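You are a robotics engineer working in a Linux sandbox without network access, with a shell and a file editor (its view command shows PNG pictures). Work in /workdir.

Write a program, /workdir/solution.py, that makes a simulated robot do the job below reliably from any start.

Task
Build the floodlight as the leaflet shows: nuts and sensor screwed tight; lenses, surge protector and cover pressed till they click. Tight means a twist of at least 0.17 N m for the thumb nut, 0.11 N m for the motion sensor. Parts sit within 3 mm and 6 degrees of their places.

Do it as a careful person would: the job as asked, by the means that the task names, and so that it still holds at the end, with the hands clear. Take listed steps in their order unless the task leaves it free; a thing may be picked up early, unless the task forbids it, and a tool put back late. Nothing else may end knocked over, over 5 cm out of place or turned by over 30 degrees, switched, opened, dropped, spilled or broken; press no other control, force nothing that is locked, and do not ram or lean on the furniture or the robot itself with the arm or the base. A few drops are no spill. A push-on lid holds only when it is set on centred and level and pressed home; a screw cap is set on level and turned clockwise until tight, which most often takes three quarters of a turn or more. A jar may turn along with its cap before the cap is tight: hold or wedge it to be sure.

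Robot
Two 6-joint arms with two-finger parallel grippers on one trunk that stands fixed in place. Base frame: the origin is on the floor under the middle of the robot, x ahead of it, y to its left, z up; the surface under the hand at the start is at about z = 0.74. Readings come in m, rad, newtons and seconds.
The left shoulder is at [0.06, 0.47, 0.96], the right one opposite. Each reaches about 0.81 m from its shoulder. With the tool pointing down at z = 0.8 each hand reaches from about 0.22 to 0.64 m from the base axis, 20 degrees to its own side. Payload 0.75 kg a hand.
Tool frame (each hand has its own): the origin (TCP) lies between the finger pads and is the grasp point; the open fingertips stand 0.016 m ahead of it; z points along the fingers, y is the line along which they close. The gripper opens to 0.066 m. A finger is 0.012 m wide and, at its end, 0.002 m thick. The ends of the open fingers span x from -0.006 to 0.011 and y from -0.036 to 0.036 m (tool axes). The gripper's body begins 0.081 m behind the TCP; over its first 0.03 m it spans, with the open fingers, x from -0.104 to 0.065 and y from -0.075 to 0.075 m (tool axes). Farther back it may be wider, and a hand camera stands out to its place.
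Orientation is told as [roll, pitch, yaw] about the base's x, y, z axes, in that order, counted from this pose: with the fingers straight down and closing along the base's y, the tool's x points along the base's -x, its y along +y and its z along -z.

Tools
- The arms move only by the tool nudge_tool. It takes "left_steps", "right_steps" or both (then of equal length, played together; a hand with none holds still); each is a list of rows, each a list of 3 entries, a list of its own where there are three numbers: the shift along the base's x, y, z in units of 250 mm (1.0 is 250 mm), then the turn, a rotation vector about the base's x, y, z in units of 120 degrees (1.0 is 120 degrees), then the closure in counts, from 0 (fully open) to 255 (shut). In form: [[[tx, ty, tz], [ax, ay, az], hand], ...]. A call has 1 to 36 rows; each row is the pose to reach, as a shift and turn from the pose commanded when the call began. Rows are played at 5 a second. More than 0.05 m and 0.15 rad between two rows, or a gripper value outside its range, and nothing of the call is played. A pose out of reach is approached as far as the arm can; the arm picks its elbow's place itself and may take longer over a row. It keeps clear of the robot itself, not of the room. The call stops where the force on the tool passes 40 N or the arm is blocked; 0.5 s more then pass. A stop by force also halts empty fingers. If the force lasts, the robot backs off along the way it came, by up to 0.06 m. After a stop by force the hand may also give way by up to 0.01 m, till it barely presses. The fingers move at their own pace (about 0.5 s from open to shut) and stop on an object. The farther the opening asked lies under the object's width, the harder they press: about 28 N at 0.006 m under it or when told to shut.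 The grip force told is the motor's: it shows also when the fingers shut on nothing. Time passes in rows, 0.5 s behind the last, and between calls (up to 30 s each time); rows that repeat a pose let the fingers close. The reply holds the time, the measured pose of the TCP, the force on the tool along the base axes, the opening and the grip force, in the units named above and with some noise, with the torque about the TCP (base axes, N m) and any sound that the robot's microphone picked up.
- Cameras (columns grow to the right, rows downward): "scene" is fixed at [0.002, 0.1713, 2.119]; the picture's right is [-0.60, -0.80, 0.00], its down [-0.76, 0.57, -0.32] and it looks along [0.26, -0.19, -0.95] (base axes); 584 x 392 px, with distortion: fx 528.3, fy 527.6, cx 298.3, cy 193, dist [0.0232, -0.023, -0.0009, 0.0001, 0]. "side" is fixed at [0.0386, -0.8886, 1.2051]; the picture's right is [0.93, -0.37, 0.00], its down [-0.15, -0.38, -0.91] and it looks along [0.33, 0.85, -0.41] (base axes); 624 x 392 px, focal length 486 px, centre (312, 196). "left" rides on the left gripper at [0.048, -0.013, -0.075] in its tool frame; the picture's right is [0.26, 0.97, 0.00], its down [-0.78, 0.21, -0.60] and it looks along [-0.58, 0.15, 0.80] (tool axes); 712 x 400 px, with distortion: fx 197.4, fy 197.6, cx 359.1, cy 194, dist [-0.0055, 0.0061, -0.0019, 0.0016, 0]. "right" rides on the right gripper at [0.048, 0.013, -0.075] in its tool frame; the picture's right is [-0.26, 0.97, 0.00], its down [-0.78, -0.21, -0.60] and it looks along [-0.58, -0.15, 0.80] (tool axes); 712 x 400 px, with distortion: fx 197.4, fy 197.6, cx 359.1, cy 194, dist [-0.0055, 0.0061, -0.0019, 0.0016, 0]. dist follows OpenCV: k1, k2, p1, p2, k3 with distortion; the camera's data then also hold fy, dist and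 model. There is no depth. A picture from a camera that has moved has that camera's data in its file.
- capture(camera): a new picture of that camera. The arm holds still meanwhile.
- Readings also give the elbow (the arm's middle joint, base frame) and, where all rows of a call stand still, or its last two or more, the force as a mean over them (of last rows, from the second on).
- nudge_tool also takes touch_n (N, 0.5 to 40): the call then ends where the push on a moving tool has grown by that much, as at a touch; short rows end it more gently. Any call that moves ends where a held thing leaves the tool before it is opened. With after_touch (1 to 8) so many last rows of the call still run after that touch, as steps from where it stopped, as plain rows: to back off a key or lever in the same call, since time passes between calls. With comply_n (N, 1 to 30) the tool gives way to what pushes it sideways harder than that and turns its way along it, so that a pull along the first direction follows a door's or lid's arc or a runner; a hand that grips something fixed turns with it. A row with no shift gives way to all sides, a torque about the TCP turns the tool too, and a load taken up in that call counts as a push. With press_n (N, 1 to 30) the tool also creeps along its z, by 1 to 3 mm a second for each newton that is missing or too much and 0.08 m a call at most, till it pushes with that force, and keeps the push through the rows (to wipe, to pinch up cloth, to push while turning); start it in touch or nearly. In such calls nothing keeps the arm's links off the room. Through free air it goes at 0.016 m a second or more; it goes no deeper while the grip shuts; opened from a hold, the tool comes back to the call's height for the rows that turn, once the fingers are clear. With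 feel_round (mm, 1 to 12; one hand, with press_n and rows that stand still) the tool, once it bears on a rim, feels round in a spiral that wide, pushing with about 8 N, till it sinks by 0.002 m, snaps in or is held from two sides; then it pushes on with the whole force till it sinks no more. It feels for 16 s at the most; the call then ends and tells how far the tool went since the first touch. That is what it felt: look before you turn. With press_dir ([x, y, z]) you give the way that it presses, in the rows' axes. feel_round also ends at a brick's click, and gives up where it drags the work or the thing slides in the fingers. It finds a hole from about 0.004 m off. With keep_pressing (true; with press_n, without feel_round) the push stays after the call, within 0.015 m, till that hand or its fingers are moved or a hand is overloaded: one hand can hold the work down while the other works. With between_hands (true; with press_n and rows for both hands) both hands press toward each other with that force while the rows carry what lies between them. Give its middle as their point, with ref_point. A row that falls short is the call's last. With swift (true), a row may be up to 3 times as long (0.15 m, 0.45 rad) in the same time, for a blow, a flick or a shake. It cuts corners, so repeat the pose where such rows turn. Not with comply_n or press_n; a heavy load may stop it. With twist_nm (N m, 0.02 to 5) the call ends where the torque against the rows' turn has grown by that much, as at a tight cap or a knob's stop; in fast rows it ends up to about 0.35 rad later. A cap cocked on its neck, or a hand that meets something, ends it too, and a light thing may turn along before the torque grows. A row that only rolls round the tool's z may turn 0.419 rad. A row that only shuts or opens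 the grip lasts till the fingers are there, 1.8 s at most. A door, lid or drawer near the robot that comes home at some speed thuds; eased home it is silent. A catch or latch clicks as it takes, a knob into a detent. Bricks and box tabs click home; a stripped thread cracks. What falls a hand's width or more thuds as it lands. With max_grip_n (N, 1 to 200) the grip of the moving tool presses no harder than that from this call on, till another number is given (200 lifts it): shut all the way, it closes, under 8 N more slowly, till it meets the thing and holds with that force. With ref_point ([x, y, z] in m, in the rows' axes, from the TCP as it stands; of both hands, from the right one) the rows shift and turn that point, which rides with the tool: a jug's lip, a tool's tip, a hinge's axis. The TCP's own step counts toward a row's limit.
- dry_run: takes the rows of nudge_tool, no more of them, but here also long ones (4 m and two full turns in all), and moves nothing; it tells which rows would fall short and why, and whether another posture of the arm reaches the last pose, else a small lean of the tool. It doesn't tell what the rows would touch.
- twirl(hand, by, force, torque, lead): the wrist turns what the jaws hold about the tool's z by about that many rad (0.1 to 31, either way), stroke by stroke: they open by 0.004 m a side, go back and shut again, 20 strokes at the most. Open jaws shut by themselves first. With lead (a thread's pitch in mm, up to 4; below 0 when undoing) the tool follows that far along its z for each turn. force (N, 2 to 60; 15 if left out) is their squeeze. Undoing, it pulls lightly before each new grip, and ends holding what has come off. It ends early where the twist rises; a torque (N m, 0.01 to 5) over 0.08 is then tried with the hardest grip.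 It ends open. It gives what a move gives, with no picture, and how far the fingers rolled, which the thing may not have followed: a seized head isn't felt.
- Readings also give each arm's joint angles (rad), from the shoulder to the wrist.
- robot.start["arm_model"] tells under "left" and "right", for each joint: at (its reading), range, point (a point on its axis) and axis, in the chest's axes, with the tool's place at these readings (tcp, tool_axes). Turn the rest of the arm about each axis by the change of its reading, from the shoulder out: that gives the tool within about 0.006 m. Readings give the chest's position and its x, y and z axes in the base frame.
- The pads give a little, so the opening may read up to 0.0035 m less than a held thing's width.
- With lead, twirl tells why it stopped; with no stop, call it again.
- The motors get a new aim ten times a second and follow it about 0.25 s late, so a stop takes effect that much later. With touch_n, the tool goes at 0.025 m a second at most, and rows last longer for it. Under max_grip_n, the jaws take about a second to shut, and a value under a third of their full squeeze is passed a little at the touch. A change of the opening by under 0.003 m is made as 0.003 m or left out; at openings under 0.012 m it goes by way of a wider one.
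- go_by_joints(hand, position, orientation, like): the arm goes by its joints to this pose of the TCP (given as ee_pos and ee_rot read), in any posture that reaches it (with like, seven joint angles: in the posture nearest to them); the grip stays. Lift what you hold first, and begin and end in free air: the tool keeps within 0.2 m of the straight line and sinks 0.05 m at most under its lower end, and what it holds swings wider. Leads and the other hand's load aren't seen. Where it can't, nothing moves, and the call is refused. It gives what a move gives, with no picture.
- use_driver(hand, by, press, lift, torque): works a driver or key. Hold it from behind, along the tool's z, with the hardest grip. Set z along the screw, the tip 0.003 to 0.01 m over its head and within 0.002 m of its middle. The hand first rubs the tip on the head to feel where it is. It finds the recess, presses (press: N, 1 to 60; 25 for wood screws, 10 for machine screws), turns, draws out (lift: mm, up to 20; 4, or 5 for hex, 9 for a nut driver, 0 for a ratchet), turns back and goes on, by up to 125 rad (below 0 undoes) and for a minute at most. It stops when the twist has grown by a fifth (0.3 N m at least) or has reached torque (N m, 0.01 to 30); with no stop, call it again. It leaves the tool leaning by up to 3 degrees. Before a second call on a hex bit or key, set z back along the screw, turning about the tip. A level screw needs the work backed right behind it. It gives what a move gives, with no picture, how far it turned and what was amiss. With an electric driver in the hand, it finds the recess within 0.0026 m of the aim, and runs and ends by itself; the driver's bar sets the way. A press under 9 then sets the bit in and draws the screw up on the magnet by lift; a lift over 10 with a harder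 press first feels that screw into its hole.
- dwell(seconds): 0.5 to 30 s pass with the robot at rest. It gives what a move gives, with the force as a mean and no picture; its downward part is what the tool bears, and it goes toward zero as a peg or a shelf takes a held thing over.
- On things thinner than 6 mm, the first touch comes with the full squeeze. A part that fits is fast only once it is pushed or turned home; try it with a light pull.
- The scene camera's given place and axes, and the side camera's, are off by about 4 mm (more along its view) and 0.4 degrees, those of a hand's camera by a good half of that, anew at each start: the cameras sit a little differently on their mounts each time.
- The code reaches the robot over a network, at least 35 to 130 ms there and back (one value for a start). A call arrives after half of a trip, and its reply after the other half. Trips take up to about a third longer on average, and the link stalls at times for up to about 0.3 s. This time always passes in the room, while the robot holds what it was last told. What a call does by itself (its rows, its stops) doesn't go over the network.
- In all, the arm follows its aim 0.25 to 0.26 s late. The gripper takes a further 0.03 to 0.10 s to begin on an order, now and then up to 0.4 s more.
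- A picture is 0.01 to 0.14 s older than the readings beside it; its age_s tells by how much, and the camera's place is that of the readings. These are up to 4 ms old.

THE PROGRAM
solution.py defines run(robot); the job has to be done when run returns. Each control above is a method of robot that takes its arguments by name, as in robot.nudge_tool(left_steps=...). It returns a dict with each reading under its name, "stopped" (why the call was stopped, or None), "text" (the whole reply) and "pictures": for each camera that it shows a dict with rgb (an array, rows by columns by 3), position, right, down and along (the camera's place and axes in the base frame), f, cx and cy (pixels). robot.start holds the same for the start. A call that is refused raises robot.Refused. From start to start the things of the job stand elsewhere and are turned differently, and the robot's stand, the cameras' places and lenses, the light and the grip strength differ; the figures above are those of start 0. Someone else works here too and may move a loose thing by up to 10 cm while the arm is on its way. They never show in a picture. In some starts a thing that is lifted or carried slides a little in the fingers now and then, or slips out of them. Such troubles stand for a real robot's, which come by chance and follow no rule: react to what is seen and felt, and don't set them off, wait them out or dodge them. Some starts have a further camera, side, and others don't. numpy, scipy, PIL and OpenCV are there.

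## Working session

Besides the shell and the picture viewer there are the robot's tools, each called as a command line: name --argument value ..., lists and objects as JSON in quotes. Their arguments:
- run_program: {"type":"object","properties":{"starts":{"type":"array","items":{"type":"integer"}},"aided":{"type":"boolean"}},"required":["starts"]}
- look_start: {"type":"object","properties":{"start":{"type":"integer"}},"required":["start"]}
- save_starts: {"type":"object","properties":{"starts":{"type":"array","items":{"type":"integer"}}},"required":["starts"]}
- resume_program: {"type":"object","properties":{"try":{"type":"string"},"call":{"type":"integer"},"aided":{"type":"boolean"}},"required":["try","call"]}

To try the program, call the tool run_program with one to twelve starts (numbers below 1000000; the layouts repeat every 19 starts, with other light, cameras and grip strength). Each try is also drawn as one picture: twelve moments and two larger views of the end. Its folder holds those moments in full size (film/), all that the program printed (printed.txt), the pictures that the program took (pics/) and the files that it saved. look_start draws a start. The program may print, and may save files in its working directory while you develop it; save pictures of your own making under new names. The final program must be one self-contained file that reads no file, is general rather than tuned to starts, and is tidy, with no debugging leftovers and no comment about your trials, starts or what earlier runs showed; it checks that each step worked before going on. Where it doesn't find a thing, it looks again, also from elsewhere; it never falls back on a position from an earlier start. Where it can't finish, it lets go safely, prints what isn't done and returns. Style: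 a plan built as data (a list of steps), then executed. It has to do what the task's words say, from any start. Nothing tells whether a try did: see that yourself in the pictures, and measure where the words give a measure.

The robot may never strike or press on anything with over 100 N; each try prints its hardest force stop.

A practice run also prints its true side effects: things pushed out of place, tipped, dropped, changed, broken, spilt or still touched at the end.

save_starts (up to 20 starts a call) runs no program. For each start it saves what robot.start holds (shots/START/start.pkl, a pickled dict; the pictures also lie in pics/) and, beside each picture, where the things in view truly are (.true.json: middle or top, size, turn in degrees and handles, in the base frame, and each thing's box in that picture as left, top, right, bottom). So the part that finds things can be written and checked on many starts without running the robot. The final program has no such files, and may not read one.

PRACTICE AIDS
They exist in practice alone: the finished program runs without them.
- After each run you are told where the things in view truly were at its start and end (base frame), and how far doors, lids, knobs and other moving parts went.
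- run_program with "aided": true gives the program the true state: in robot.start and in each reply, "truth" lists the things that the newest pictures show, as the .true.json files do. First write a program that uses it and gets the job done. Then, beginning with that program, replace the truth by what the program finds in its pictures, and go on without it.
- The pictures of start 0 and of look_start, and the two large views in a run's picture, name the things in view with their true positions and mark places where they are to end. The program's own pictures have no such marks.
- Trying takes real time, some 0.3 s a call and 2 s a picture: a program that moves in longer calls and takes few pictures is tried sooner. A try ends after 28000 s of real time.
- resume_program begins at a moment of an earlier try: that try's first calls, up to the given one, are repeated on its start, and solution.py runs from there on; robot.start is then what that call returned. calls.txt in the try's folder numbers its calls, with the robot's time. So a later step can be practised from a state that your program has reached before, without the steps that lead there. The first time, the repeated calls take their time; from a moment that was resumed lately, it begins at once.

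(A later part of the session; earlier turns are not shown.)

```bash
cd /workdir && cat src/c_vision.py src/d_arm.py
```

```text
# ------------------------------------------------------------------------------------------ vision

CHANNELS = np.array([[1 / 3, 1 / 3, 1 / 3], [1.2, -1.2, 0], [0.6, 0.6, -1.2]])


@dataclass
class Edges:
    """Samples on the visible edges of a shape."""
    points: np.ndarray      # in the shape's frame
    pixels: np.ndarray
    normals: np.ndarray     # across the edge, in the picture
    contrast: np.ndarray    # the change of the channels that is expected along the normal
    slopes: np.ndarray      # pixels along the normal for each part of the shape's twist


@dataclass
class Fit:
    """Where a shape was found, how surely, and which share of its edges the picture bears out."""
    pose: np.ndarray
    covariance: np.ndarray
    score: float
    shape: list
    edges: float = 0.0      # how many samples of them are in view

    @property
    def evidence(self):
        """Unlike the score, this grows with the edges that are explained."""
        return max(self.score - 0.45, 0) * self.edges


def sample(image, pixels):
    grid = pixels.reshape(len(pixels), -1, 2).astype(np.float32)
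    values = cv2.remap(image, grid, None, cv2.INTER_LINEAR, borderMode=cv2.BORDER_REPLICATE)
    return values.reshape(pixels.shape[:-1] + image.shape[2:])


class View:
    """A picture with its camera."""

    def __init__(self, picture):
        axes = np.array([picture["right"], picture["down"], picture["along"]]).T
        self.pose = pose(np.array(picture["position"]) * 1000, rotation_vector(axes))
        self.focal = np.array([picture["f"], picture.get("fy", picture["f"])])
        self.centre = np.array([picture["cx"], picture["cy"]])
        self.distortion = picture.get("dist", np.zeros(5))
        self.rgb = np.asarray(picture["rgb"], np.float32)
        self.channels = (self.rgb @ CHANNELS.T).astype(np.float32)
        self.foreground = []

    def project(self, points):
        local = carry(inverse(self.pose), points)
        depth = np.maximum(local[..., 2], 1e-3)
        x, y = np.clip(local[..., 0] / depth, -3, 3), np.clip(local[..., 1] / depth, -3, 3)
        (k1, k2, p1, p2, k3), r = self.distortion, x * x + y * y
        gain = 1 + r * (k1 + r * (k2 + r * k3))
        return self.centre + self.focal * np.stack([x * gain + 2 * p1 * x * y + p2 * (r + 2 * x * x),
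                                                    y * gain + 2 * p2 * x * y + p1 * (r + 2 * y * y)], -1)

    def shows(self, pixels):
        return ((pixels > 4) & (pixels < np.array(self.rgb.shape[1::-1]) - 5)).all(-1)

    def edges(self, shape, frame, scene):
        """The edges that the shape should show at that pose among the other things."""
        eye = carry(inverse(frame), self.pose[:3, 3])
        step = 4 * np.linalg.norm(eye) / self.focal[0]
        points, tangents = map(np.vstack, zip(*[c for solid in shape for c in solid.curves(eye, step)]))
        seen = self.shows(self.project(carry(frame, points)))
        points, tangents = points[seen], tangents[seen]
        across = unit(np.cross(points - eye, tangents))
        pixels = self.project(carry(frame, points))
        motion = np.stack([self.project(carry(frame, points + d)) - pixels for d in np.eye(3) / 20], -1) * 20
        normals = unit(np.einsum("nij,nj->ni", motion, tangents))[:, ::-1] * (1, -1)
        normals *= np.sign(np.einsum("ni,nij,nj->n", normals, motion, across))[:, None]
        slopes = np.einsum("ni,nij->nj", normals, motion)
        rays = np.vstack([unit(points - eye) + side * across for side in (3e-4, -3e-4)]) @ frame[:3, :3].T
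        depth, colour = cast([(shape, frame), *scene, *self.foreground], self.pose[:3, 3], rays)
        contrast = (colour[:len(points)] - colour[len(points):]) @ CHANNELS.T
        keep = depth.reshape(2, -1).min(0) > np.linalg.norm(points - eye, axis=1) - 1.2
        keep &= np.linalg.norm(contrast, axis=1) > 12
        return Edges(points[keep], pixels[keep], normals[keep], contrast[keep],
                     np.c_[slopes, np.cross(points, slopes)][keep])

    def measure(self, edges, reach):
        """How far along its normal each edge really lies, and how strong it is."""
        steps = np.arange(-reach - 1.5, reach + 1.6, 0.5)
        normals = edges.normals[:, None, None]
        pixels = (edges.pixels[:, None, None] + normals * steps[:, None, None]
                  + normals[..., ::-1] * (1, -1) * np.array([[-1.5], [-0.5], [0.5], [1.5]]))
        profile = np.einsum("nsc,nc->ns", sample(self.channels, pixels).mean(2), unit(edges.contrast))
        rise = (profile[:, 4:] + profile[:, 3:-1] - profile[:, 1:-3] - profile[:, :-4]) / 3
        before, here, after, steps = rise[:, :-2], rise[:, 1:-1], rise[:, 2:], steps[3:-3]
        peaks = np.where((here >= before) & (here > after), np.maximum(here, 0), 0)
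        offsets = steps + 0.25 * np.clip((before - after) / np.minimum(before - 2 * here + after, -1e-6), -1, 1)
        best = np.arange(len(peaks)), (peaks * np.exp(-(steps / reach) ** 2)).argmax(1)
        return offsets[best], peaks[best]

    def search(self, edges, frame, covariance, blur):
        """The twist, drawn from that covariance, under which the edges suit the picture best."""
        random = np.random.default_rng(0)
        chosen = random.permutation(len(edges.points))[:250]
        points, wanted = edges.points[chosen], unit(edges.contrast[chosen])
        wanted = np.c_[wanted * edges.normals[chosen, :1], wanted * edges.normals[chosen, 1:]]
        weights = np.minimum(np.linalg.norm(edges.contrast[chosen], axis=1), 120)
        mean = np.zeros(6)
        for sigma in np.geomspace(blur, 1.0, int(3 + blur)):
            smooth = cv2.GaussianBlur(self.channels, (0, 0), sigma) * (sigma / 8)
            twists = random.multivariate_normal(mean, covariance, 600)
            moved = points @ Rotation.from_rotvec(-twists[:, 3:]).as_matrix() + twists[:, None, :3]
            pixels = self.project(carry(frame, moved))
            rise = np.concatenate([sample(cv2.Sobel(smooth, -1, *d), pixels) for d in ((1, 0), (0, 1))], -1)
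            best = twists[np.argsort(np.tanh((rise * wanted).sum(2) / 14) @ weights)[-40:]]
            mean, covariance = best.mean(0), 1.3 * np.cov(best.T)
        return mean

    def fit(self, shape, frame, covariance, scene=()):
        """Finds a shape near the expected pose; the covariance is that of a twist in its own frame."""
        edges = self.edges(shape, frame, scene)
        if len(edges.points) < 8:
            return Fit(frame, covariance, 0.0, shape)
        doubt = np.sqrt(np.einsum("ni,ij,nj->n", edges.slopes, covariance, edges.slopes).mean())
        change = self.search(edges, frame, covariance, min(0.7 * doubt, 7)) if doubt > 2 else np.zeros(6)
        prior = np.linalg.inv(covariance)
        for reach in (4, 3, 2, 2):
            edges = self.edges(shape, frame @ untwist(change), scene)
            if len(edges.points) < 8:
                return Fit(frame, covariance, 0.0, shape)
            offsets, strength = self.measure(edges, reach)
            misses = offsets
            for _ in range(6):
                weights = 1.5 * strength ** 2 / (strength ** 2 + 100) / (1 + (4 * misses / reach) ** 2)
                information = prior + edges.slopes.T @ (edges.slopes * weights[:, None])
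                step = np.linalg.solve(information, edges.slopes.T @ (weights * offsets) - prior @ change)
                misses = offsets - edges.slopes @ step
            change = change + step
        borne_out = np.clip(strength / 6 - 0.3, 0, 1) * np.clip(2 - 1.5 * np.abs(misses), 0, 1)
        score, amount = np.average(borne_out, 0, np.minimum(np.linalg.norm(edges.contrast, axis=1) / 80, 1), True)
        return Fit(frame @ untwist(change), np.linalg.inv(information), score, shape, amount)

    def find(self, looks, guesses, scene=(), convincing=0.75):
        """Tries guesses, each a pose and a covariance, till one convinces; a later one has to be clearly better."""
        best = None
        for frame, covariance in guesses:
            fit = max((self.fit(shape, frame, covariance, scene) for shape in looks), key=lambda fit: fit.score)
            if best is None or fit.score > best.score + 0.1:
                best = fit
            if best.score > convincing:
                break
        return best

# --------------------------------------------------------------------------------------------- arm

JOINTS = [0, 1, 3, 4, 5, 6]
STIFFNESS = np.array([43e3, 265e3, 227e3, 78e3, 37e3, 10.4e3])      # N mm for each radian
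ERROR_SIZES = np.r_[np.array([1.5, 0.4, 0.4, 3.5, 3.5, 3.5]) * DEG,  # the joints' zeros
                    8, 8, 2.5,                                       # the arm's place
                    2.5, 2.5, 2.5, np.full(3, 0.3 * DEG)]            # the camera's mount
ROLL_RANGE, WRIST_STRAIN = 155 * DEG, 2.6 * DEG
LIGHT_GRIP, FIRM_GRIP = 9, 200
FULL_OPENING, FINGER_REACH, WRIST_LENGTH, WRIST_REACH, ARM_LENGTH = 66.1, 16.0, 200.0, 590.0, 606.0


class Arm:
    """One arm with its camera. Poses are true ones, as far as the calibration knows them."""

    def __init__(self, robot, name):
        self.robot, self.name = robot, name
        model, chest = robot.start["arm_model"][name], np.array(robot.start["chest position"])
        self.zero = np.array(model["at"])[JOINTS]
        self.axes = unit(np.array(model["axis"])[JOINTS])
        self.pivots = (np.array(model["point"])[JOINTS] + chest) * 1000
        self.zero_tool = pose((model["tcp"] + chest) * 1000, rotation_vector(np.array(model["tool_axes"]).T))
        self.mount = inverse(self.zero_tool) @ View(robot.start["pictures"][name]).pose
        self.errors, self.covariance = np.zeros(len(ERROR_SIZES)), np.diag(ERROR_SIZES ** 2)
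        self.joints = self.zero     # as they are read
        self.aim = self.zero        # as they are meant to be
        self.command = self.zero    # as they are told to be: ahead of the aim by sag, friction and load
        self.load = np.zeros(6)
        self.opening, self.closure, self.grip = FULL_OPENING, 0, FIRM_GRIP
        self.clicked = False
        self.read(robot.start)

    # kinematics

    def forward(self, joints):
        """The tool's pose and its Jacobian for these joint angles."""
        frame, axes, pivots = np.eye(4), [], []
        for axis, pivot, angle in zip(self.axes, self.pivots, joints - self.zero):
            axes.append(frame[:3, :3] @ axis)
            pivots.append(carry(frame, pivot))
            turn = cv2.Rodrigues(axis * angle)[0]
            frame = frame @ pose(pivot - turn @ pivot, turn)
        tool = frame @ self.zero_tool
        return tool, np.c_[np.cross(axes, tool[:3, 3] - pivots), axes].T

    def tool_at(self, joints, errors):
        return pose(errors[6:9]) @ self.forward(joints + errors[:6])[0]

    def camera_at(self, errors):
        return self.tool_at(self.joints, errors) @ self.mount @ untwist(errors[9:])

    @property
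    def tool(self):
        return self.tool_at(self.joints, self.errors)

    def stretch(self, tool):
        """The way from the shoulder to the wrist."""
        return tool[..., :3, 3] - WRIST_LENGTH * tool[..., :3, 2] - self.pivots[1] - self.errors[6:9]

    def roll(self, tool):
        """How far the hand is turned from its middle position, anticlockwise as seen from above."""
        way = self.stretch(tool)
        return wrapped(heading(tool @ FINGERS_DOWN) - np.arctan2(way[..., 1], way[..., 0]))

    def reaches(self, tool):
        """Whether the joints allow that pose, with neither the elbow nor the wrist quite straight."""
        way, fingers, lean = self.stretch(tool), tool[..., :3, 2], slant(tool @ FINGERS_DOWN)
        length = np.linalg.norm(way, axis=-1)
        forearm = np.arcsin(way[..., 2] / length) - np.arccos(np.minimum(length / ARM_LENGTH, 1))
        bend = forearm - np.arctan2(fingers[..., 2], (fingers * unit(way * (1, 1, 0))).sum(-1))
        return ((170 < length) & (length < WRIST_REACH + 5) & (16 * DEG < bend) & (bend < 115 * DEG)
                & (lean < 58 * DEG) & (np.abs(self.roll(tool)) + np.maximum(lean - 20 * DEG, 0) < ROLL_RANGE))

    def within_reach(self, tool):
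        """That pose, leaned towards the shoulder as far as the wrist needs it."""
        for _ in range(120):
            way = self.stretch(tool)
            if np.linalg.norm(way) < WRIST_REACH:
                break
            tool = pose(tool[:3, 3], cv2.Rodrigues(unit(np.cross(way, UP)) * DEG / 2)[0] @ tool[:3, :3])
        return tool

    def solve(self, goal):
        """The joint readings at which the tool has that pose."""
        joints = self.zero.copy()
        (x, y, _), (start_x, start_y, _) = self.stretch(goal), self.stretch(self.zero_tool)
        joints[0] += self.axes[0, 2] * wrapped(np.arctan2(y, x) - np.arctan2(start_y, start_x))
        joints[5] += self.axes[5, 2] * (self.roll(goal) - self.roll(self.zero_tool))
        for _ in range(50):
            tool, jacobian = self.forward(joints)
            miss = difference(pose(-self.errors[6:9]) @ goal, tool)
            if np.abs(miss).max() < 1e-5:
                return joints - self.errors[:6]
            step = np.linalg.lstsq(jacobian, miss, rcond=None)[0]
            joints += step / max(1, 3 * np.abs(step).max())
        raise Trouble(f"the {self.name} arm doesn't reach {goal[:3, 3].round()}")

    # senses

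    def read(self, reply):
        reading = Rotation.from_euler("xyz", reply[f"{self.name}_ee_rot"]).as_matrix()
        self.joints = np.array(reply[f"{self.name}_joint angles"])[JOINTS]
        self.refine_joints(pose(np.array(reply[f"{self.name}_ee_pos"]) * 1000, reading) @ FINGERS_DOWN)
        self.opening = reply[f"{self.name}_gripper_width"] * 1000
        self.listen(reply)

    def listen(self, reply):
        """A part clicks as it goes home, and pops if it comes out again."""
        for sound in re.findall(r"\b(snap|click|pop)\b", reply["text"]):
            self.clicked = sound != "pop"

    def refine_joints(self, reading):
        """The tool's pose is read more finely than the joints are."""
        weights = np.array([10, 10, 10, 3000, 3000, 3000])
        tool, jacobian = self.forward(self.joints)
        slopes, miss = jacobian * weights[:, None], difference(reading, tool) * weights
        self.joints = self.joints + np.linalg.solve(slopes.T @ slopes + 2e5 * np.eye(6), slopes.T @ miss)

    def look(self):
        reply = self.robot.capture(camera=self.name)
        self.listen(reply)
        view = View(reply["pictures"][self.name])
        self.refine_joints(view.pose @ inverse(self.mount))
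        view.pose, view.foreground = self.camera_at(self.errors), [(finger_shape(self.opening), self.tool)]
        return view

    def sighting(self, seen, frame, errors):
        """The twist between a sighting and the pose that these errors foretell, with its slopes."""
        def miss(trial):
            return twist(inverse(self.camera_at(trial) @ seen) @ frame)

        here = miss(errors)
        return here, np.array([(miss(errors + d) - here) / d.sum() for d in np.diag(ERROR_SIZES / 100)]).T

    def doubt(self, view, frame):
        """The covariance of the place where something at that pose appears."""
        slopes = self.sighting(inverse(view.pose) @ frame, frame, self.errors)[1]
        return slopes @ self.covariance @ slopes.T

    def calibrate(self, view, fit, frame):
        """Learns the arm's errors from the fit of something that truly is at that pose."""
        seen, before = inverse(view.pose) @ fit.pose, self.errors
        self.covariance[6:9, 6:9] += np.diag([0.4, 0.4, 0.2]) ** 2
        noise = fit.covariance + spread(0.15, 0.15, 0.2, 0.12, 0.12, 0.08)
        for _ in range(3):
            miss, slopes = self.sighting(seen, frame, self.errors)
            gain = self.covariance @ slopes.T @ np.linalg.inv(slopes @ self.covariance @ slopes.T + noise)
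            self.errors = before - gain @ (miss + slopes @ (before - self.errors))
        self.covariance = self.covariance - gain @ slopes @ self.covariance
        view.pose, view.foreground = self.camera_at(self.errors), [(finger_shape(self.opening), self.tool)]

    # motion

    def lead(self, joints, sense):
        """How far the commands have to be ahead of joints that move in that sense, 1 or -1."""
        load = 0.3 + np.linalg.norm(self.stretch(self.forward(joints)[0])[:2]) / 860
        sag, friction = np.array([[0, 3 + 17 * load, 10, 0, 0, 0], [1.5, 15 * load, 6, 0, 0, 0]]) / 1000
        return friction * sense - sag

    def anchor(self):
        """Makes the commanded pose known again; rows only count from it."""
        self.aim, self.command, self.load = self.joints, self.joints, np.zeros(6)
        command = self.joints + self.lead(self.joints, 0)
        tool = self.forward(command)[0] @ FINGERS_DOWN
        self.read(self.robot.go_by_joints(hand=self.name, position=(tool[:3, 3] / 1000).tolist(),
                                          orientation=Rotation.from_matrix(tool[:3, :3]).as_euler("xyz").tolist(),
                                          like=np.insert(command, 2, 0).tolist()))
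        self.command = command

    def play(self, commands, step=45.0, turn=0.125, rest=0, **options):
        """Leads the commanded pose along straight lines through these joint angles."""
        origin, rows = self.forward(self.command)[0], []
        for first, second in zip([self.command, *commands], commands):
            start, middle, end = (self.forward(joints)[0] for joints in (first, (first + second) / 2, second))
            angle = np.linalg.norm(difference(middle, start)[3:]) + np.linalg.norm(difference(end, middle)[3:])
            count = int(max(np.linalg.norm(end[:3, 3] - start[:3, 3]) / step, angle / turn)) + 1
            for share in np.arange(1, count + 1) / count:
                tool = self.forward(first + share * (second - first))[0]
                tool[:3, 3] = start[:3, 3] + share * (end[:3, 3] - start[:3, 3])
                change = difference(tool, origin)
                rows.append([(change[:3] / 250).tolist(), (change[3:] / (120 * DEG)).tolist(), self.closure])
        rows += rows[-1:] * rest
        if len(rows) > 36:
            commands = commands if len(commands) > 1 else [(self.command + commands[0]) / 2, *commands]
            self.play(commands[:len(commands) // 2], step, turn)
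            self.play(commands[len(commands) // 2:], step, turn, rest, **options)
            return
        reply = self.robot.nudge_tool(**{f"{self.name}_steps": rows}, **options)
        self.read(reply)
        self.command = commands[-1]
        if reply["stopped"] or "out of reach" in reply["text"]:
            self.anchor()
        if reply["stopped"]:
            raise Trouble(f"the {self.name} arm has {reply['stopped']}")

    def move(self, *goals, **options):
        """Goes through free air along straight lines."""
        commands = []
        for goal in goals:
            before, self.aim = self.aim, self.solve(self.within_reach(goal))
            commands.append(self.aim + self.lead(self.aim, np.clip(1000 * (self.aim - before), -1, 1)))
        self.load = np.zeros(6)
        self.play(commands, **options)

    def travel(self, goal, height):
        """Goes to a pose with the tool at least that high on its way across."""
        self.move(*[raised(tool, height - tool[2, 3]) for tool in (self.tool, goal) if tool[2, 3] < height - 3],
                  goal, rest=1)

    def way(self, goal, step):
        """Poses on the straight way to that one, both ends included."""
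        start, turn = self.tool[:3, 3], self.solve(self.within_reach(goal)) - self.joints
        return [pose(start + share * (goal[:3, 3] - start),
                     self.tool_at(self.joints + share * turn, self.errors)[:3, :3])
                for share in np.linspace(0, 1, 2 + int(apart(self.tool, goal) / step))]

    def miss(self, goal, point):
        """The way that a point of the tool's frame still has to go: x, y, z and the turn about z."""
        return difference(goal @ pose(point), self.tool @ pose(point))[[0, 1, 2, 5]]

    def within(self, goal, point, aside, upright):
        miss = self.miss(goal, point)
        return max(np.linalg.norm(miss[:2]), abs(miss[3]) * 80) < aside and abs(miss[2]) < upright

    def steer(self, goal, point, gain=0.7, slack=0.0, step=6.0, force=0.0):
        """One small step of that point: the shoulder sets its height, the wrist all else."""
        jacobian = self.forward(self.joints + self.errors[:6])[1]
        jacobian[:3] += np.cross(jacobian[3:].T, self.tool[:3, :3] @ point).T
        slopes, miss = jacobian[[0, 1, 2, 5]], self.miss(goal, point)
        way = np.clip(miss * (gain, gain, abs(miss[2]) > slack, gain), -step, step)
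        swing = np.linalg.solve(slopes[:, [1, 3, 4, 5]], way)[0] * (way[2] != 0)
        change = np.eye(6)[1] * (self.joints[1] + swing - self.aim[1])
        drift = slopes[:, 1] * (change[1] + gain * (swing - change[1]))
        change[3:] = np.linalg.solve(slopes[[0, 1, 3], 3:], (way - drift)[[0, 1, 3]])
        strain = (self.command - self.load - self.joints)[3:]
        change[3:] = np.clip(change[3:], -WRIST_STRAIN - strain, WRIST_STRAIN - strain)
        lead = self.command - self.aim - self.load
        self.aim, self.load = self.aim + change, -force * jacobian[2] / STIFFNESS
        senses = (1, 1) if force or way[2] < 0 else (-2, -1) if way[2] else (-0.35, 0.35)
        lead[1] = np.clip(self.command[1] - self.joints[1], *(self.lead(self.aim, sense)[1] for sense in senses))
        self.play([self.aim + lead + self.load], step=8, rest=int(force > 5))
        return self.miss(goal, point)

    def bear(self, force):
        """Stays where it is and pushes down with that force."""
        self.steer(self.tool, (0, 0, 0), gain=0, slack=1, force=force)

    def settle(self, goal, point, aside, upright, tries=7):
        """Steers till the point is within these distances."""
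        for _ in range(tries):
            if not self.within(goal, point, aside, upright):
                self.steer(goal, point, slack=upright, step=8)

    def lower(self, goal, point):
        """Lowers the point till it rests, and insists only while it is in line; gives the way that is left."""
        height, aside, stalls = np.inf, 0.0, 0
        while height > 0.3 and stalls < (2 if aside < 1.4 else 1):
            self.steer(raised(goal, -2), point, gain=0, step=5, force=1 + 3 * stalls)
            miss = self.miss(goal, point)
            stalls = stalls + 1 if height + miss[2] < 0.6 else 0
            height, aside = -miss[2], np.linalg.norm(miss[:2])
        return max(height, 0) + aside

    def spin(self, angle):
        """Rolls the hand anticlockwise; gives the clockwise twist, in newton metres, with which it ends."""
        change = np.eye(6)[5] * angle * np.sign(self.axes[5, 2])
        self.aim = self.aim + change
        self.play([self.command + change], turn=0.4, rest=1)
        return (self.joints - self.command)[5] * np.sign(self.axes[5, 2]) * STIFFNESS[5] / 1000

    def open(self, width, rest=1):
        self.closure = int(255 * np.clip(1 - width / FULL_OPENING, 0, 1))
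        self.play([self.command], rest=rest, max_grip_n=self.grip)

    def squeeze(self, grip):
        """Shuts the fingers with at most so many newtons."""
        if (self.closure, self.grip) != (255, grip):
            self.grip = grip
            self.open(0, rest=2)
```

```bash
cd /workdir && cat src/e_plan.py src/f_chart.py; cat dev/hooks.py
```

```text
# -------------------------------------------------------------------------------------------- plan

@dataclass(eq=False)
class Kind:
    """A kind of part; the fingers close across its width."""
    name: str
    looks: list         # the shapes as which it may show, each with its bulk first
    size: tuple         # width, length, height
    tips: float         # how far over its underside the fingertips hold it
    turns: int          # how many turns about its upright axis leave it the same
    rest: float = 0.0   # how far over the table it waits
    traits: tuple = ()  # for a small part, the range of each of the traits that Chart.traits tells

    def mismatch(self, traits):
        return np.linalg.norm((traits - np.clip(traits, *np.transpose(self.traits))) / TRAIT_UNITS)

    def underside(self, step):
        """Points all over its underside."""
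        xs, ys = (np.linspace(-side / 2, side / 2, 2 + int(side / step)) for side in self.size[:2])
        return np.array(list(itertools.product(xs, ys, [0.0])))

    def skin(self):
        """Points on its edges."""
        return np.vstack([points for solid in self.looks[0] for points, _ in solid.curves(np.full(3, 1e3), 5)])

    def span(self, frame):
        """The heights of its lowest and its highest point."""
        heights = carry(frame, self.skin)[:, 2]
        return heights.min(), heights.max()

    def middle(self, frame):
        return carry(frame, self.size[2] / 2 * UP)

    def tipped(self, frame, tilt, way):
        """Its pose in the same place when it is tipped from upright about a level axis that points that way."""
        turn = level(0, 0, 0, heading(frame)) @ pose(turn=tilt * np.array([np.cos(way), np.sin(way), 0]))
        x, y, _ = self.middle(frame) - self.middle(turn)
        return level(x, y, self.span(frame)[0] - self.span(turn)[0]) @ turn

    def stances(self, frame, tilts, ways):
        """Its poses in the same place when it is tipped by these degrees in so many ways."""
        return [self.tipped(frame, tilt * DEG, 2 * np.pi * n / ways)
                for tilt in tilts for n in range(ways if tilt % 180 else 1)]

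    def twins(self, frame):
        """All poses in which it is the same as in that one."""
        return frame @ np.array([level(0, 0, 0, 2 * np.pi * n / self.turns) for n in range(self.turns)])

    def doubt(self, x, y, z, roll, pitch, yaw):
        return spread(x, y, z, roll, pitch, yaw if self.turns < ROUND else 0.01)

    def gap(self, first, second):
        """How far its underside has to go, at the most, from one pose to another."""
        return np.linalg.norm(carry(first, self.underside(500)) - carry(second, self.underside(500)), axis=1).max()

    def levelled(self, frame):
        """That pose without the tilts that are too slight to be told from a picture."""
        up = unit(frame[2, :3] * (np.abs(frame[2, :3]) > np.minimum(6 / np.array(self.size), 0.3)))
        top = self.middle(frame) + frame[:3, :3] @ up * (np.abs(up) @ self.size) / 2
        axis = np.cross(frame[:3, :3] @ up, UP)
        return pose(top, unit(axis) * np.arcsin(np.linalg.norm(axis))) @ pose(-top) @ frame


ROUND = 24
TRAIT_UNITS = np.array([0.06, 0.06, 15, 1.5, 0.04])
BOARD = Kind("diode board", BOARD_LOOKS, (44, 200, 3), -4.0, 2, rest=16)
PLATE = Kind("lens plate", PLATE_LOOKS, (40, 200, 6), 0.0, 2, rest=16)
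NUT = Kind("thumb nut", NUT_LOOKS, (24.5, 24.5, 13), 4.0, ROUND,
           traits=((0, 0.6), (0.1, 1.3), (50, 99), (14, 25), (0, 0.2)))
LENS = Kind("lens", LENS_LOOKS, (24, 24, 18), 9.7, ROUND,
            traits=((0.97, 1.1), (0.06, 0.22), (62, 99), (22.5, 24.8), (0, 0.06)))
SURGE = Kind("surge protector", SURGE_LOOKS, (24, 24, 24), 12.0, 4,
             traits=((0.6, 1.3), (-1.5, -0.15), (35, 99), (0, 30), (0, 1)))
DRIVER = Kind("lamp driver", DRIVER_LOOKS, (36, 70, 22), 11.0, 2)
COVER = Kind("gear cover", COVER_LOOKS, (48, 121, 30), 14.0, 2)
SENSOR = Kind("motion sensor", SENSOR_LOOKS, (32, 32, 29), 4.5, ROUND,
              traits=((0.95, 1.1), (0.05, 0.26), (15, 50), (26, 31), (0, 0.1)))
MAT = Kind("body on its mat", [MAT_SHAPE + BODY_SHAPE], (200, 320, 3), 0, 1)
BODY = Kind("body", [BODY_SHAPE], (150, 270, 23), 0, 1)
RACK = Kind("rack", [RACK_SHAPE], (165, 140, 16), 0, 2)
LEAFLET = Kind("leaflet", [LEAFLET_SHAPE], (600, 430, 120), 0, 1)


@dataclass(eq=False)
class Step:
    """One part to be put on the body."""
    kind: Kind
    seat: tuple         # where its underside ends, in the body's frame
    entry: float        # the height at which it meets what guides it
    left: float         # how near its seat it is once it is guided
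    fastening: str      # "lay", "press" or "screw"
    lean: float         # how far the hand may lean at the seat
    torque: float = 0   # the twist, in newton metres, at which it is tight
    turns: float = 0    # how many turns its thread runs freely


PLAN = [
    Step(BOARD, (ROW_X, 0, PAD_Z), STUD_Z, 7, "lay", 23 * DEG),
    Step(PLATE, (ROW_X, 0, PAD_Z + 3), STUD_Z, 7, "lay", 23 * DEG),
    *[Step(NUT, (ROW_X, y, PAD_Z + 9), STUD_Z, 8.1, "screw", 5 * DEG, 0.17, 6) for y in (-STUD_Y, STUD_Y)],
    *[Step(LENS, (ROW_X, n * LENS_PITCH, PAD_Z + 3), PAD_Z + 9, 3.3, "press", 17 * DEG) for n in range(-2, 3)],
    Step(SURGE, (38, 6, FLOOR_Z), POCKET_Z, 3.5, "press", 17 * DEG),
    Step(DRIVER, (38, 68, FLOOR_Z), POCKET_Z, 2.9, "lay", 23 * DEG),
    Step(COVER, (38, 48.5, FLOOR_Z), FLOOR_Z + 24, 8.5, "press", 17 * DEG),
    Step(SENSOR, (38, -72, BOSS_Z), BOSS_Z + 9.5, 8.5, "screw", 9 * DEG, 0.11, 3),
]


@dataclass(eq=False)
class Thing:
    """A part where it was last seen."""
    kind: Kind
    pose: np.ndarray

    def among(self, things):
        """How many of these things are of its kind and in its place."""
        return sum(other.kind is self.kind and apart(other.pose, self.pose) < 18 for other in things)

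    def distance(self, points):
        """How far these points are from it."""
        local, size = carry(inverse(self.pose), points), np.array(self.kind.size)
        radius = size[0] / 2 * (self.kind.turns == ROUND)
        aside = np.linalg.norm(np.maximum(np.abs(local[..., :2]) - size[:2] / 2 + radius, 0), axis=-1) - radius
        return np.max([aside, local[..., 2] - size[2], -local[..., 2] - self.kind.rest], 0)


# ------------------------------------------------------------------------------------------ search

CELL = 2.0


def grid_points(centre, half):
    """A level grid at about the height of the parts' tops."""
    xs, ys = (middle + CELL * np.arange(-int(way / CELL), int(way / CELL) + 1) for middle, way in zip(centre, half))
    return np.stack(np.broadcast_arrays(xs[:, None], ys, TABLE + 16), -1)


def blurred(image, width):
    return cv2.GaussianBlur(image.astype(np.float32), (0, 0), width / CELL)


def warmth(rgb):
    return np.log(rgb[..., 0] / rgb[..., 2])


def marks(rgb):
    """How much greyer, brighter and yellower than the wood each colour is, from 0 to 1."""
    warmer = warmth(rgb) - warmth(WOOD)
    return np.clip(np.dstack([-5 * warmer - 0.6, rgb.mean(2) / 90 - 1.25, 4 * warmer - 0.6]), 0, 1).astype(np.float32)


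class Chart:
    """A picture laid flat on the table and evened out by the colour of its wood."""

    def __init__(self, view, centre=(470, 0), half=(290, 600)):
        self.view, self.centre, self.points = view, centre, grid_points(centre, half)
        pixels = view.project(self.points)
        rgb = sample(view.rgb, pixels) + 1
        tint = np.log(rgb[..., :2] / rgb[..., 1:])
        brown = view.shows(pixels) & (warmth(rgb) > 0.16) & ((0 < tint) & (tint < 0.5)).all(-1)
        usual = np.median(tint[brown], 0) if brown.any() else 0
        wood = blurred(brown & (np.abs(tint - usual) < 0.1).all(-1), 3) > 0.8
        weights = np.dstack([wood] * 3) + 1e-5
        self.rgb = rgb * WOOD * blurred(weights, 40) / blurred(rgb * weights, 40)
        self.rgb[~np.pad(view.shows(pixels)[6:-6, 6:-6], 6)] = WOOD
        self.blank(view.foreground)

    def render(self, scene, points):
        eye = self.view.pose[:3, 3]
        depth, colour = cast(scene, eye, unit(points - eye).reshape(-1, 3))
        return depth.reshape(points.shape[:2]), colour.reshape(points.shape)

    def blank(self, scene):
        """Paints out what is already known."""
        self.rgb[blurred(np.isfinite(self.render(scene, self.points)[0]), 3) > 0.1] = WOOD

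    def blank_mat(self):
        self.rgb[blurred(self.rgb[..., 1] > 1.1 * self.rgb[..., ::2].max(2), 3) > 0.12] = WOOD

    def blank_unchanged(self, earlier):
        change = np.linalg.norm(blurred(np.log((self.rgb + 30) / (earlier.rgb + 30)), 1.5) @ CHANNELS.T, axis=-1)
        self.rgb[blurred(change > np.maximum(0.08, 0.3 * cv2.dilate(change, np.ones((7, 7)))), 3) < 0.55] = WOOD

    def match(self, kind):
        """The score and the level pose with which a large thing suits the chart best; its holes count most."""
        found, picture, height = [], cv2.pyrDown(marks(self.rgb)), TABLE + kind.rest
        for yaw in np.linspace(0, 2 * np.pi / kind.turns, (24 + kind.size[1] // 5) // kind.turns, endpoint=False):
            frame = level(*self.centre, height, yaw)
            half = np.round((np.abs(frame[:2, :2]) @ kind.size[:2] / 2 + 14) / (2 * CELL)) * 2 * CELL
            template = marks(self.render([(kind.looks[0], frame)], grid_points(self.centre, half)[::2, ::2])[1])
            nearness = blurred(template.max(2), 4)
            window = np.float32((nearness > 0.06) + 6 * (nearness > 0.45) * (template.max(2) == 0))
            template = blurred(template, 1)
            common = sum(cv2.filter2D(picture[..., n], -1, template[..., n]) for n in range(3))
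            scores = 2 * common / (cv2.filter2D((picture ** 2).sum(2), -1, window) + (template ** 2).sum())
            x, y, _ = self.points[::2, ::2].reshape(-1, 3)[scores.argmax()]
            found.append((scores.max(), level(x, y, height, yaw)))
        return max(found, key=lambda match: match[0])

    def spots(self):
        """The places of all small things that stand out, each with its traits."""
        odd = marks(self.rgb).max(2)
        scores = blurred(odd, 7) - blurred(odd, 16)
        peaks = (scores == cv2.dilate(scores, np.ones((17, 17)))) & (scores > 0.27)
        return [(point, self.traits(point)) for point in self.points[peaks]]

    def traits(self, point):
        """A spot's middle against its rim, its coldest tint, its darkest shade, its width and its squareness."""
        offsets = (self.points - point) @ (1, 1j, 0)
        rgb, offsets = self.rgb[np.abs(offsets) < 22], offsets[np.abs(offsets) < 22]
        light, radius = rgb.mean(1), np.abs(offsets)
        rim = np.median(light[(radius > 6) & (radius < 10)])
        bright = np.clip(2 * (light - WOOD.mean()) / max(rim - WOOD.mean(), 20) - 0.5, 1e-6, 1) * (radius < 18)
        offsets = offsets - np.average(offsets, weights=bright)
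        return np.array([light[radius < 4.5].min() / rim, np.percentile(warmth(rgb[radius < 18]), 5),
                         np.percentile(light, 4), 2 * CELL * np.sqrt(bright.sum() / np.pi),
                         abs(bright @ offsets ** 4) / (bright @ np.abs(offsets) ** 4)])

    def leaflet(self):
        """The pose of the leaflet's foot, with x pointing away from the robot."""
        bright = self.rgb.mean(2) > 150
        labels = cv2.connectedComponents(bright.astype(np.uint8))[1]
        sheet = bright & (labels == np.bincount(labels[bright], minlength=1).argmax())
        columns = np.flatnonzero(sheet.any(0))
        if len(columns) * CELL < 280:
            return None
        foot = self.points[sheet.argmax(0)[columns], columns]
        slope = np.median(foot[40:, 0] - foot[:-40, 0]) / (40 * CELL)
        offsets = foot[:, 0] - slope * foot[:, 1]
        return level(*foot[np.abs(offsets - np.median(offsets)) < 5, :2].mean(0), TABLE, -np.arctan(slope))




# ---- DEV HOOKS
import pickle, traceback, time as _time
np.set_printoptions(suppress=True, linewidth=200, precision=2)
LOG=[]; TXT=[]; CUR={'calls':0,'truth':[],'clock':0}
def say(*a): TXT.append('%4d %6.1f '%(CUR['calls'],CUR['clock'])+' '.join(('%.2f'%x if isinstance(x,float) else str(x)) for x in a))
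SIX=np.array([1,1,1,57.3,57.3,57.3])
class Spy:
    def __init__(s,robot): s.r=robot; s.start=robot.start; s.Refused=robot.Refused
    def __getattr__(s,name):
        def call(**kw):
            o=getattr(s.r,name)(**kw); CUR['calls']+=1; CUR['clock']=o.get('clock',CUR['clock']); CUR['truth']=o.get('truth',CUR['truth'])
            LOG.append(dict(kind='call',name=name,kw=kw,n=CUR['calls'],o=dict(o,pictures={k:dict(v) for k,v in o['pictures'].items()})))
            extra=[l for l in o['text'].split('\n') if not l.startswith(('clock','left_','right_','chest','left joints','right joints'))]
            if name!='capture':
                n=kw.get('hand') or ('left' if 'left_steps' in kw else 'right'); CUR['F']=np.array(o.get(n+'_mean force',o[n+'_contact_force'])); CUR['T']=o[n+'_torque']; CUR['grip']=o[n+'_grip_force']
                extra=[l for l in extra if not l.startswith('stops so far')]
                if extra: say('  TEXT',name,extra)
            return o
        return call
def true_pose(t): return CUR.get('shift',np.eye(4))@level(t['centre'][0]*1000,t['centre'][1]*1000,t['foot_top_z'][0]*1000,(t['yaw']+90)*DEG)
def true_of(kind,near):
    c=[t for t in CUR['truth'] if t['name'].endswith(kind.name)]
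    if not c: return None
    t=min(c,key=lambda t:apart(true_pose(t),near)); return np.r_[true_pose(t)[:3,3]-near[:3,3] if t['tilt']<3 else (*true_pose(t)[:2,3],t['centre'][2]*1000)-kind.middle(near),t['tilt'],t['yaw']].round(1)
def wrap(cls,name,after=None,before=None):
    if not hasattr(cls,name): return
    f=getattr(cls,name)
    def g(self,*a,**k):
        if before: before(self,*a,**k)
        r=f(self,*a,**k)
        if after: after(self,r,*a,**k)
        return r
    setattr(cls,name,g)
KINDS_=[BOARD,PLATE,NUT,LENS,SURGE,DRIVER,COVER,SENSOR]
def _name(shape): return next(('%s/%d'%(k.name.split()[-1],i) for k in KINDS_ for i,v in enumerate(k.looks) if v is shape),'body')
def _fit(v,r,shape,frame,cov,scene=(),**k):
    j=CUR['job']
    if any(f.name=='sight_stance' for f in traceback.extract_stack()): return
    say('  fit',_name(r.shape),float(r.score),(twist(inverse(frame)@r.pose)*SIX).round(1))
    LOG.append(dict(kind='fit',n=CUR['calls'],why=[f.name for f in traceback.extract_stack()[-7:]],shape=_name(r.shape),frame=frame,cov=cov,pose=r.pose,score=r.score,cam=v.pose,done=[ALL.index(s) for s in j.table.done],scene=[(_name(s),p) for s,p in scene],tool=j.arm and j.arm.tool,opening=j.arm and j.arm.opening,body=j.table.body and j.table.body.pose,mat=j.table.mat and j.table.mat.pose))
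ALL=list(PLAN)
wrap(View,'fit',lambda v,r,shape,*a,**k: CUR['job'].arm is None and _fit(v,r,shape,*a,**k))
wrap(View,'find',lambda v,r,looks,g,scene=(),**k: _fit(v,r,None,*g[0],scene))
def _play(a,r,commands,*x,**k): LOG.append(dict(kind='play',n=CUR['calls'],arm=a.name,cmd=commands,q=a.joints.copy(),tool=a.tool))
wrap(Arm,'play',_play)
def _mj(a,r,*g,**k): say('    mv',a.name[0],a.tool[:3,3].round(),'miss',(difference(a.tool,g[-1])*SIX).round(1),'e',((a.joints-a.command)*1000).round().astype(int))
wrap(Arm,'move',_mj)
def _steer(a,r,goal,point,*x,**k):
    j=CUR['job']; say('    st',k.get('force',''),(-r*[1,1,1,57]).round(1),'e',((a.joints-a.command)*1000).round().astype(int),'F',CUR['F'].round().astype(int),*(['z %.1f'%(j.part()[2,3]-TABLE),'true',true_of(j.held.kind,j.part())] if j.held else []))
wrap(Arm,'steer',_steer)
wrap(Arm,'open',lambda a,r,*x,**k: say('    open',x,a.opening,CUR['grip']))
wrap(Job,'calibrate',lambda j,r,a: say('CAL',a.name,a.errors[:6]/DEG,a.errors[6:9],a.mount[:3,:3]@a.errors[9:12],np.sqrt(np.diag(a.covariance))[6:12]))
wrap(Job,'sight_loose',lambda j,r,t,*a,**k: say('  found %.2f'%r.score,r.pose[:3,3].round(1),'slant %.0f'%(slant(r.pose)/DEG),'true',true_of(t.kind,r.pose)))
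wrap(Job,'sight_part',lambda j,r,v,*a: say('  held',j.held.pose[:3,3].round(1),'part',(twist(inverse(j.table.body.pose)@j.part())*SIX).round(1),'true',true_of(j.held.kind,j.part())))
wrap(Job,'visit',None,lambda j,t,a,*x: say(' PICK',t.kind.name,t.pose[:3,3].round(),'tilt %.0f'%(slant(t.pose)/DEG),a.arm.name,'lean %.0f'%(slant(a.frame@a.hold@FINGERS_DOWN)/DEG),'yaw',heading(a.frame)/DEG+90,'cost',a.cost))
wrap(Job,'put_down',None,lambda j,f,*a: say(' PUT',f[:3,3].round(),'tilt %.0f'%(slant(f)/DEG)))
def _state(j): return dict(shift=CUR.get('shift',np.eye(4)),body=j.table.body.pose,mat=j.table.mat.pose,rack=j.table.rack.pose,leaflet=j.table.leaflet and j.table.leaflet.pose,done=[PLAN.index(s) for s in j.table.done],arm=j.arm and j.arms.index(j.arm),arms=[{k:(v.copy() if hasattr(v,'copy') else v) for k,v in vars(a).items() if k !='robot'} for a in j.arms])
def true_body():
    t=[t for t in CUR['truth'] if t['name']=='floodlight body']
    return t and (np.round(np.array(t[0]['centre'])*1000),t[0]['yaw'],t[0]['tilt'])
def _spin(a,r,angle):
    j=CUR['job']; say('    turn',float(angle),float(j.turned),'g',CUR['grip'],'w %.1f'%a.opening,'tq',float(r),'e',((a.joints-a.command)*1000).round().astype(int),'at',carry(inverse(j.seat)@a.tool,(0,0,16)).round(1),true_of(j.step.kind,j.seat))
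wrap(Arm,'spin',_spin)
def _survey(j,r,kind):
    _loc(j)
    bad=[(t.kind.name,t.pose[:2,3].round()) for t in j.table.loose if CUR['truth'] and (true_of(t.kind,t.pose) is None or np.linalg.norm(true_of(t.kind,t.pose)[:2])>25)]
    say(' SURVEY',len(j.table.loose),'of',len(PLAN)-len(j.table.done),'BAD' if bad else '',bad,'body',(twist(j.table.body.pose)*SIX)[[0,1,5]].round(1),true_body())
wrap(Job,'survey',_survey)
def _loc(j):
    t=[t for t in j.robot.start.get('truth',[]) if t['name']=='floodlight body']
    if 'shift' not in CUR and t: CUR['shift']=level(*j.table.body.pose[:3,3])@inverse(level(*(np.array(t[0]['centre'][:2])*1000-(0,9)),TABLE))
wrap(Arm,'lower',lambda a,r,*x: say('  LEFT',float(r)))
def _step0(j,s): say('STEP',PLAN.index(s),s.kind.name); LOG.append(dict(kind='state',n=CUR['calls'],step=PLAN.index(s),state=_state(j)))
wrap(Job,'carry_out',lambda j,r,s: say('DONE',s.kind.name,'true',true_of(s.kind,j.table.body.pose@level(*s.seat))),_step0)
wrap(Job,'__init__',None,lambda j,r: CUR.update(job=j))
wrap(Trouble,'__init__',None,lambda t,*a: say('TROUBLE',*a))
_run=run
def _resume(robot):
    S=pickle.loads(RESUME); init=Arm.__init__; saved=iter(S['arms'])
    Arm.__init__=lambda a,robot,name: vars(a).update(next(saved),robot=robot)
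    j=Job(robot); Arm.__init__=init
    j.arm=None if S['arm'] is None else j.arms[S['arm']]; j.table.body=Thing(BODY,S['body']); j.table.mat=Thing(MAT,S['mat']); j.table.leaflet=Thing(LEAFLET,S['leaflet']); j.table.rack=Thing(RACK,S['rack']); j.table.done=[PLAN[i] for i in S['done']]
    j.table.assembly+=[b.moved(*s.seat) for s in j.table.done for b in s.kind.looks[0]]; CUR['shift']=S['shift']
    for s in PLAN[len(j.table.done):]:
        if not j.carry_out(s): break
    j.finish()
def run(robot):
    LOG.clear(); TXT.clear(); CUR.clear(); CUR.update(calls=0,truth=[],clock=0); del PLAN[UNTIL:]
    if ONLY and len(PLAN)==13: PLAN[:]=[PLAN[i] for i in ONLY]
    LOG.append(dict(kind='start',o=dict(robot.start,pictures={k:dict(v) for k,v in robot.start['pictures'].items()})))
    try: (_resume if RESUME else _run)(Spy(robot))
    except Exception: say(traceback.format_exc()); print(traceback.format_exc()[-600:])
    finally:
        pickle.dump(LOG,open('log.pkl','wb')); open('log.txt','w').write('\n'.join(TXT)+'\n'); print('calls',CUR['calls'],'clock',CUR['clock'])
```

```bash
cd /workdir && cat lg; for s in 80 81 82 83 84 85 86 87 88 89 90 91; do echo "== $s"; grep -E "TROUBLE" runs/031_start$s/log.txt | cut -c1-110 | head -14; done; cat dev/refit.py dev/cmp.py dev/pic.py
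```

```text
#!/bin/bash
# lg RUN [from-step] [to-step] [grep -v pattern]
sed -e 's/  */ /g' -e 's/\[ /[/g' $(ls -d runs/$1 runs/$1* 2>/dev/null | head -1)/log.txt | awk -v a="STEP ${2} " -v b="STEP ${3:-99} " -v all="$2" 'all==""||index($0,a){p=1} index($0,b){exit} p' | grep -Ev "${4:- mv }" | cut -c1-330
== 80
  39   74.6 TROUBLE the left arm has stopped in row 6 (left hand): the held thing left the tool; the commanded
 258  369.3 TROUBLE the thumb nut sits askew in the fingers
 285  418.4 TROUBLE the thumb nut sits askew in the fingers
 313  468.4 TROUBLE the body isn't seen
 345  519.0 TROUBLE the thumb nut sits askew in the fingers
 367  563.8 TROUBLE the thumb nut sits askew in the fingers
== 81
== 82
 383  558.0 TROUBLE the lens isn't where it was seen
== 83
  38   78.5 TROUBLE the left arm has stopped in row 10 (left hand): the held thing left the tool; the commande
  58  106.2 TROUBLE the left arm has stopped in row 1 (left hand): the force on the tool passed its limit at 4
 139  225.4 TROUBLE the thumb nut isn't where it was seen
 272  441.7 TROUBLE the thumb nut sits askew in the fingers
 300  492.3 TROUBLE the thumb nut sits askew in the fingers
 718 1077.3 TROUBLE the right arm has stopped in row 6 (right hand): the held thing left the tool; the command
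== 84
  94  152.4 TROUBLE the thumb nut isn't where it was seen
== 85
== 86
 329  508.5 TROUBLE the right arm has stopped in row 7 (right hand): the held thing left the tool; the command
 347  535.0 TROUBLE the right arm has stopped in row 5 (right hand): the force on the tool passed its limit at
 349  537.5 TROUBLE the right arm has stopped in row 4 (right hand): the force on the tool passed its limit at
 351  540.0 TROUBLE the right arm has stopped in row 4 (right hand): the force on the tool passed its limit at
 353  542.5 TROUBLE the right arm has stopped in row 5 (right hand): the force on the tool passed its limit at
 355  545.0 TROUBLE the right arm has stopped in row 5 (right hand): the force on the tool passed its limit at
 357  547.9 TROUBLE the right arm has stopped in row 4 (right hand): the force on the tool passed its limit at
 359  550.4 TROUBLE the right arm has stopped in row 4 (right hand): the force on the tool passed its limit at
 361  552.9 TROUBLE the right arm has stopped in row 4 (right hand): the force on the tool passed its limit at
 363  555.7 TROUBLE the right arm has stopped in row 4 (right hand): the force on the tool passed its limit at
 365  558.2 TROUBLE the right arm has stopped in row 4 (right hand): the force on the tool passed its limit at
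 367  560.8 TROUBLE the right arm has stopped in row 4 (right hand): the force on the tool passed its limit at
== 87
  67  110.5 TROUBLE the left arm has stopped in row 1 (left hand): the held thing left the tool; the commanded
 112  180.3 TROUBLE the left arm has stopped in row 12 (left hand): the held thing left the tool; the commande
 128  213.8 TROUBLE the thumb nut sits askew in the fingers
 208  310.7 TROUBLE the thumb nut doesn't go in
 379  557.5 TROUBLE the left arm has stopped in row 9 (left hand): the held thing left the tool; the commanded
 386  575.9 TROUBLE the thumb nut isn't where it was seen
 393  603.7 TROUBLE the thumb nut isn't where it was seen
 411  647.1 TROUBLE the thumb nut isn't where it was seen
 429  695.7 TROUBLE the thumb nut isn't where it was seen
 447  748.4 TROUBLE the thumb nut isn't where it was seen
 467  803.4 TROUBLE the thumb nut isn't where it was seen
 485  854.9 TROUBLE the thumb nut isn't where it was seen
 505  913.2 TROUBLE the thumb nut isn't where it was seen
 525  970.7 TROUBLE the thumb nut isn't where it was seen
== 88
 425  607.4 TROUBLE the lens isn't where it was seen
 489  708.1 TROUBLE the lens isn't where it was seen
 498  728.6 TROUBLE the lens isn't where it was seen
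 520  769.3 TROUBLE no lens is found
 539  801.1 TROUBLE no lens is found
 558  833.3 TROUBLE no lens is found
 577  865.7 TROUBLE no lens is found
 596  897.2 TROUBLE no lens is found
 615  929.1 TROUBLE no lens is found
 634  962.4 TROUBLE no lens is found
 653  994.6 TROUBLE no lens is found
 672 1026.7 TROUBLE no lens is found
 691 1058.8 TROUBLE no lens is found
== 89
== 90
== 91
"""helpers to fit logged pictures again"""
import sys; sys.path.insert(0,'/workdir/dev')
from lib import *
import lib
K={k.name.split()[-1]:k for k in(BOARD,PLATE,NUT,LENS,SURGE,DRIVER,COVER,SENSOR)}
def cases(run,name,why):
    for d in sorted(glob.glob(f'/workdir/runs/{run}*')):
        L=pickle.load(open(d+'/log.pkl','rb')); C={l['n']:l for l in L if l['kind']=='call'}
        for f in L:
            if f['kind']=='fit' and f['shape'].split('/')[0]==name and why in f['why']:
                cam,p=list(C[f['n']]['o']['pictures'].items())[0]
                yield dict(f,tag=d.split('start')[1]+':%d'%f['n'],pic=p,camname=cam,truth=C[f['n']]['o'].get('truth',[]))
def setup(f):
    v=View(f['pic']); v.pose=f['cam']
    if f['camname']!='scene': v.foreground=[(finger_shape(f['opening']),f['tool'])]
    asm=list(BODY_SHAPE)+[b.moved(*PLAN[i].seat) for i in f['done'] for b in PLAN[i].kind.looks[0]]
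    return v,asm
"""cmp.py RUN name why: logged fits against fits with the present shapes"""
from t2 import *
for a in sys.argv[2:]:
  name,why=a.split(':'); R=[]
  for f in list(cases(sys.argv[1],name,why))[::2][:30]:
    if f['score']<.5: continue
    v,asm=setup(f); fit=v.find(K[name].looks,[(f['frame'],f['cov'])],scene_of(f,asm)); R.append(np.r_[twist(inverse(f['pose'])@fit.pose)*[1,1,1,57,57,57],f['score'],fit.score])
  R=np.array(R); print(a,len(R),'median',np.median(R,0),'std',R.std(0)[:6],'min',R.min(0)[6:])
"""pic.py RUN n n n ... : pictures of these calls with the fits drawn (crop round the fit with c=SIZE)"""
import sys; sys.path.insert(0,'/workdir/dev')
from lib import *
K={k.name.split()[-1]:k for k in(BOARD,PLATE,NUT,LENS,SURGE,DRIVER,COVER,SENSOR)}
opt=dict(a.split('=') for a in sys.argv[1:] if '=' in a); ims=[]
for a in sys.argv[1:]:
    if '=' in a: continue
    if '_' in a: L=pickle.load(open(f'/workdir/runs/{a}/log.pkl','rb')); continue
    n=int(a); c=[l for l in L if l['kind']=='call' and l['n']==n][0]; cam,p=list(c['o']['pictures'].items())[0]; v=View(p)
    F=[l for l in L if l['kind']=='fit' and l['n']==n]; items=[]
    for f in F:
        v.pose=f['cam']
        if cam!='scene': v.foreground=[(finger_shape(f['opening']),f['tool'])]
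        if f['shape']!='body': k,i=f['shape'].split('/'); items.append((K[k].looks[int(i)],f['pose']))
    size=int(opt.get('c',0)); crop=(*v.project(items[-1][1][:3,3]),size,size*.75) if size and items else None
    im=draw(v,[] if 'raw' in opt else items,sc=float(opt.get('s',420/size if size else 1)),crop=crop); cv2.putText(im,a,(4,16),0,.6,(255,0,255),2); ims.append(im)
w=int(opt.get('w',3)); H=max(i.shape[0] for i in ims); W=max(i.shape[1] for i in ims)
out=np.zeros((H*-(-len(ims)//w),W*min(w,len(ims)),3),np.uint8)
for i,im in enumerate(ims): out[i//w*H:i//w*H+im.shape[0],i%w*W:i%w*W+im.shape[1]]=im
cv2.imwrite('/workdir/v/a.png',out)
```

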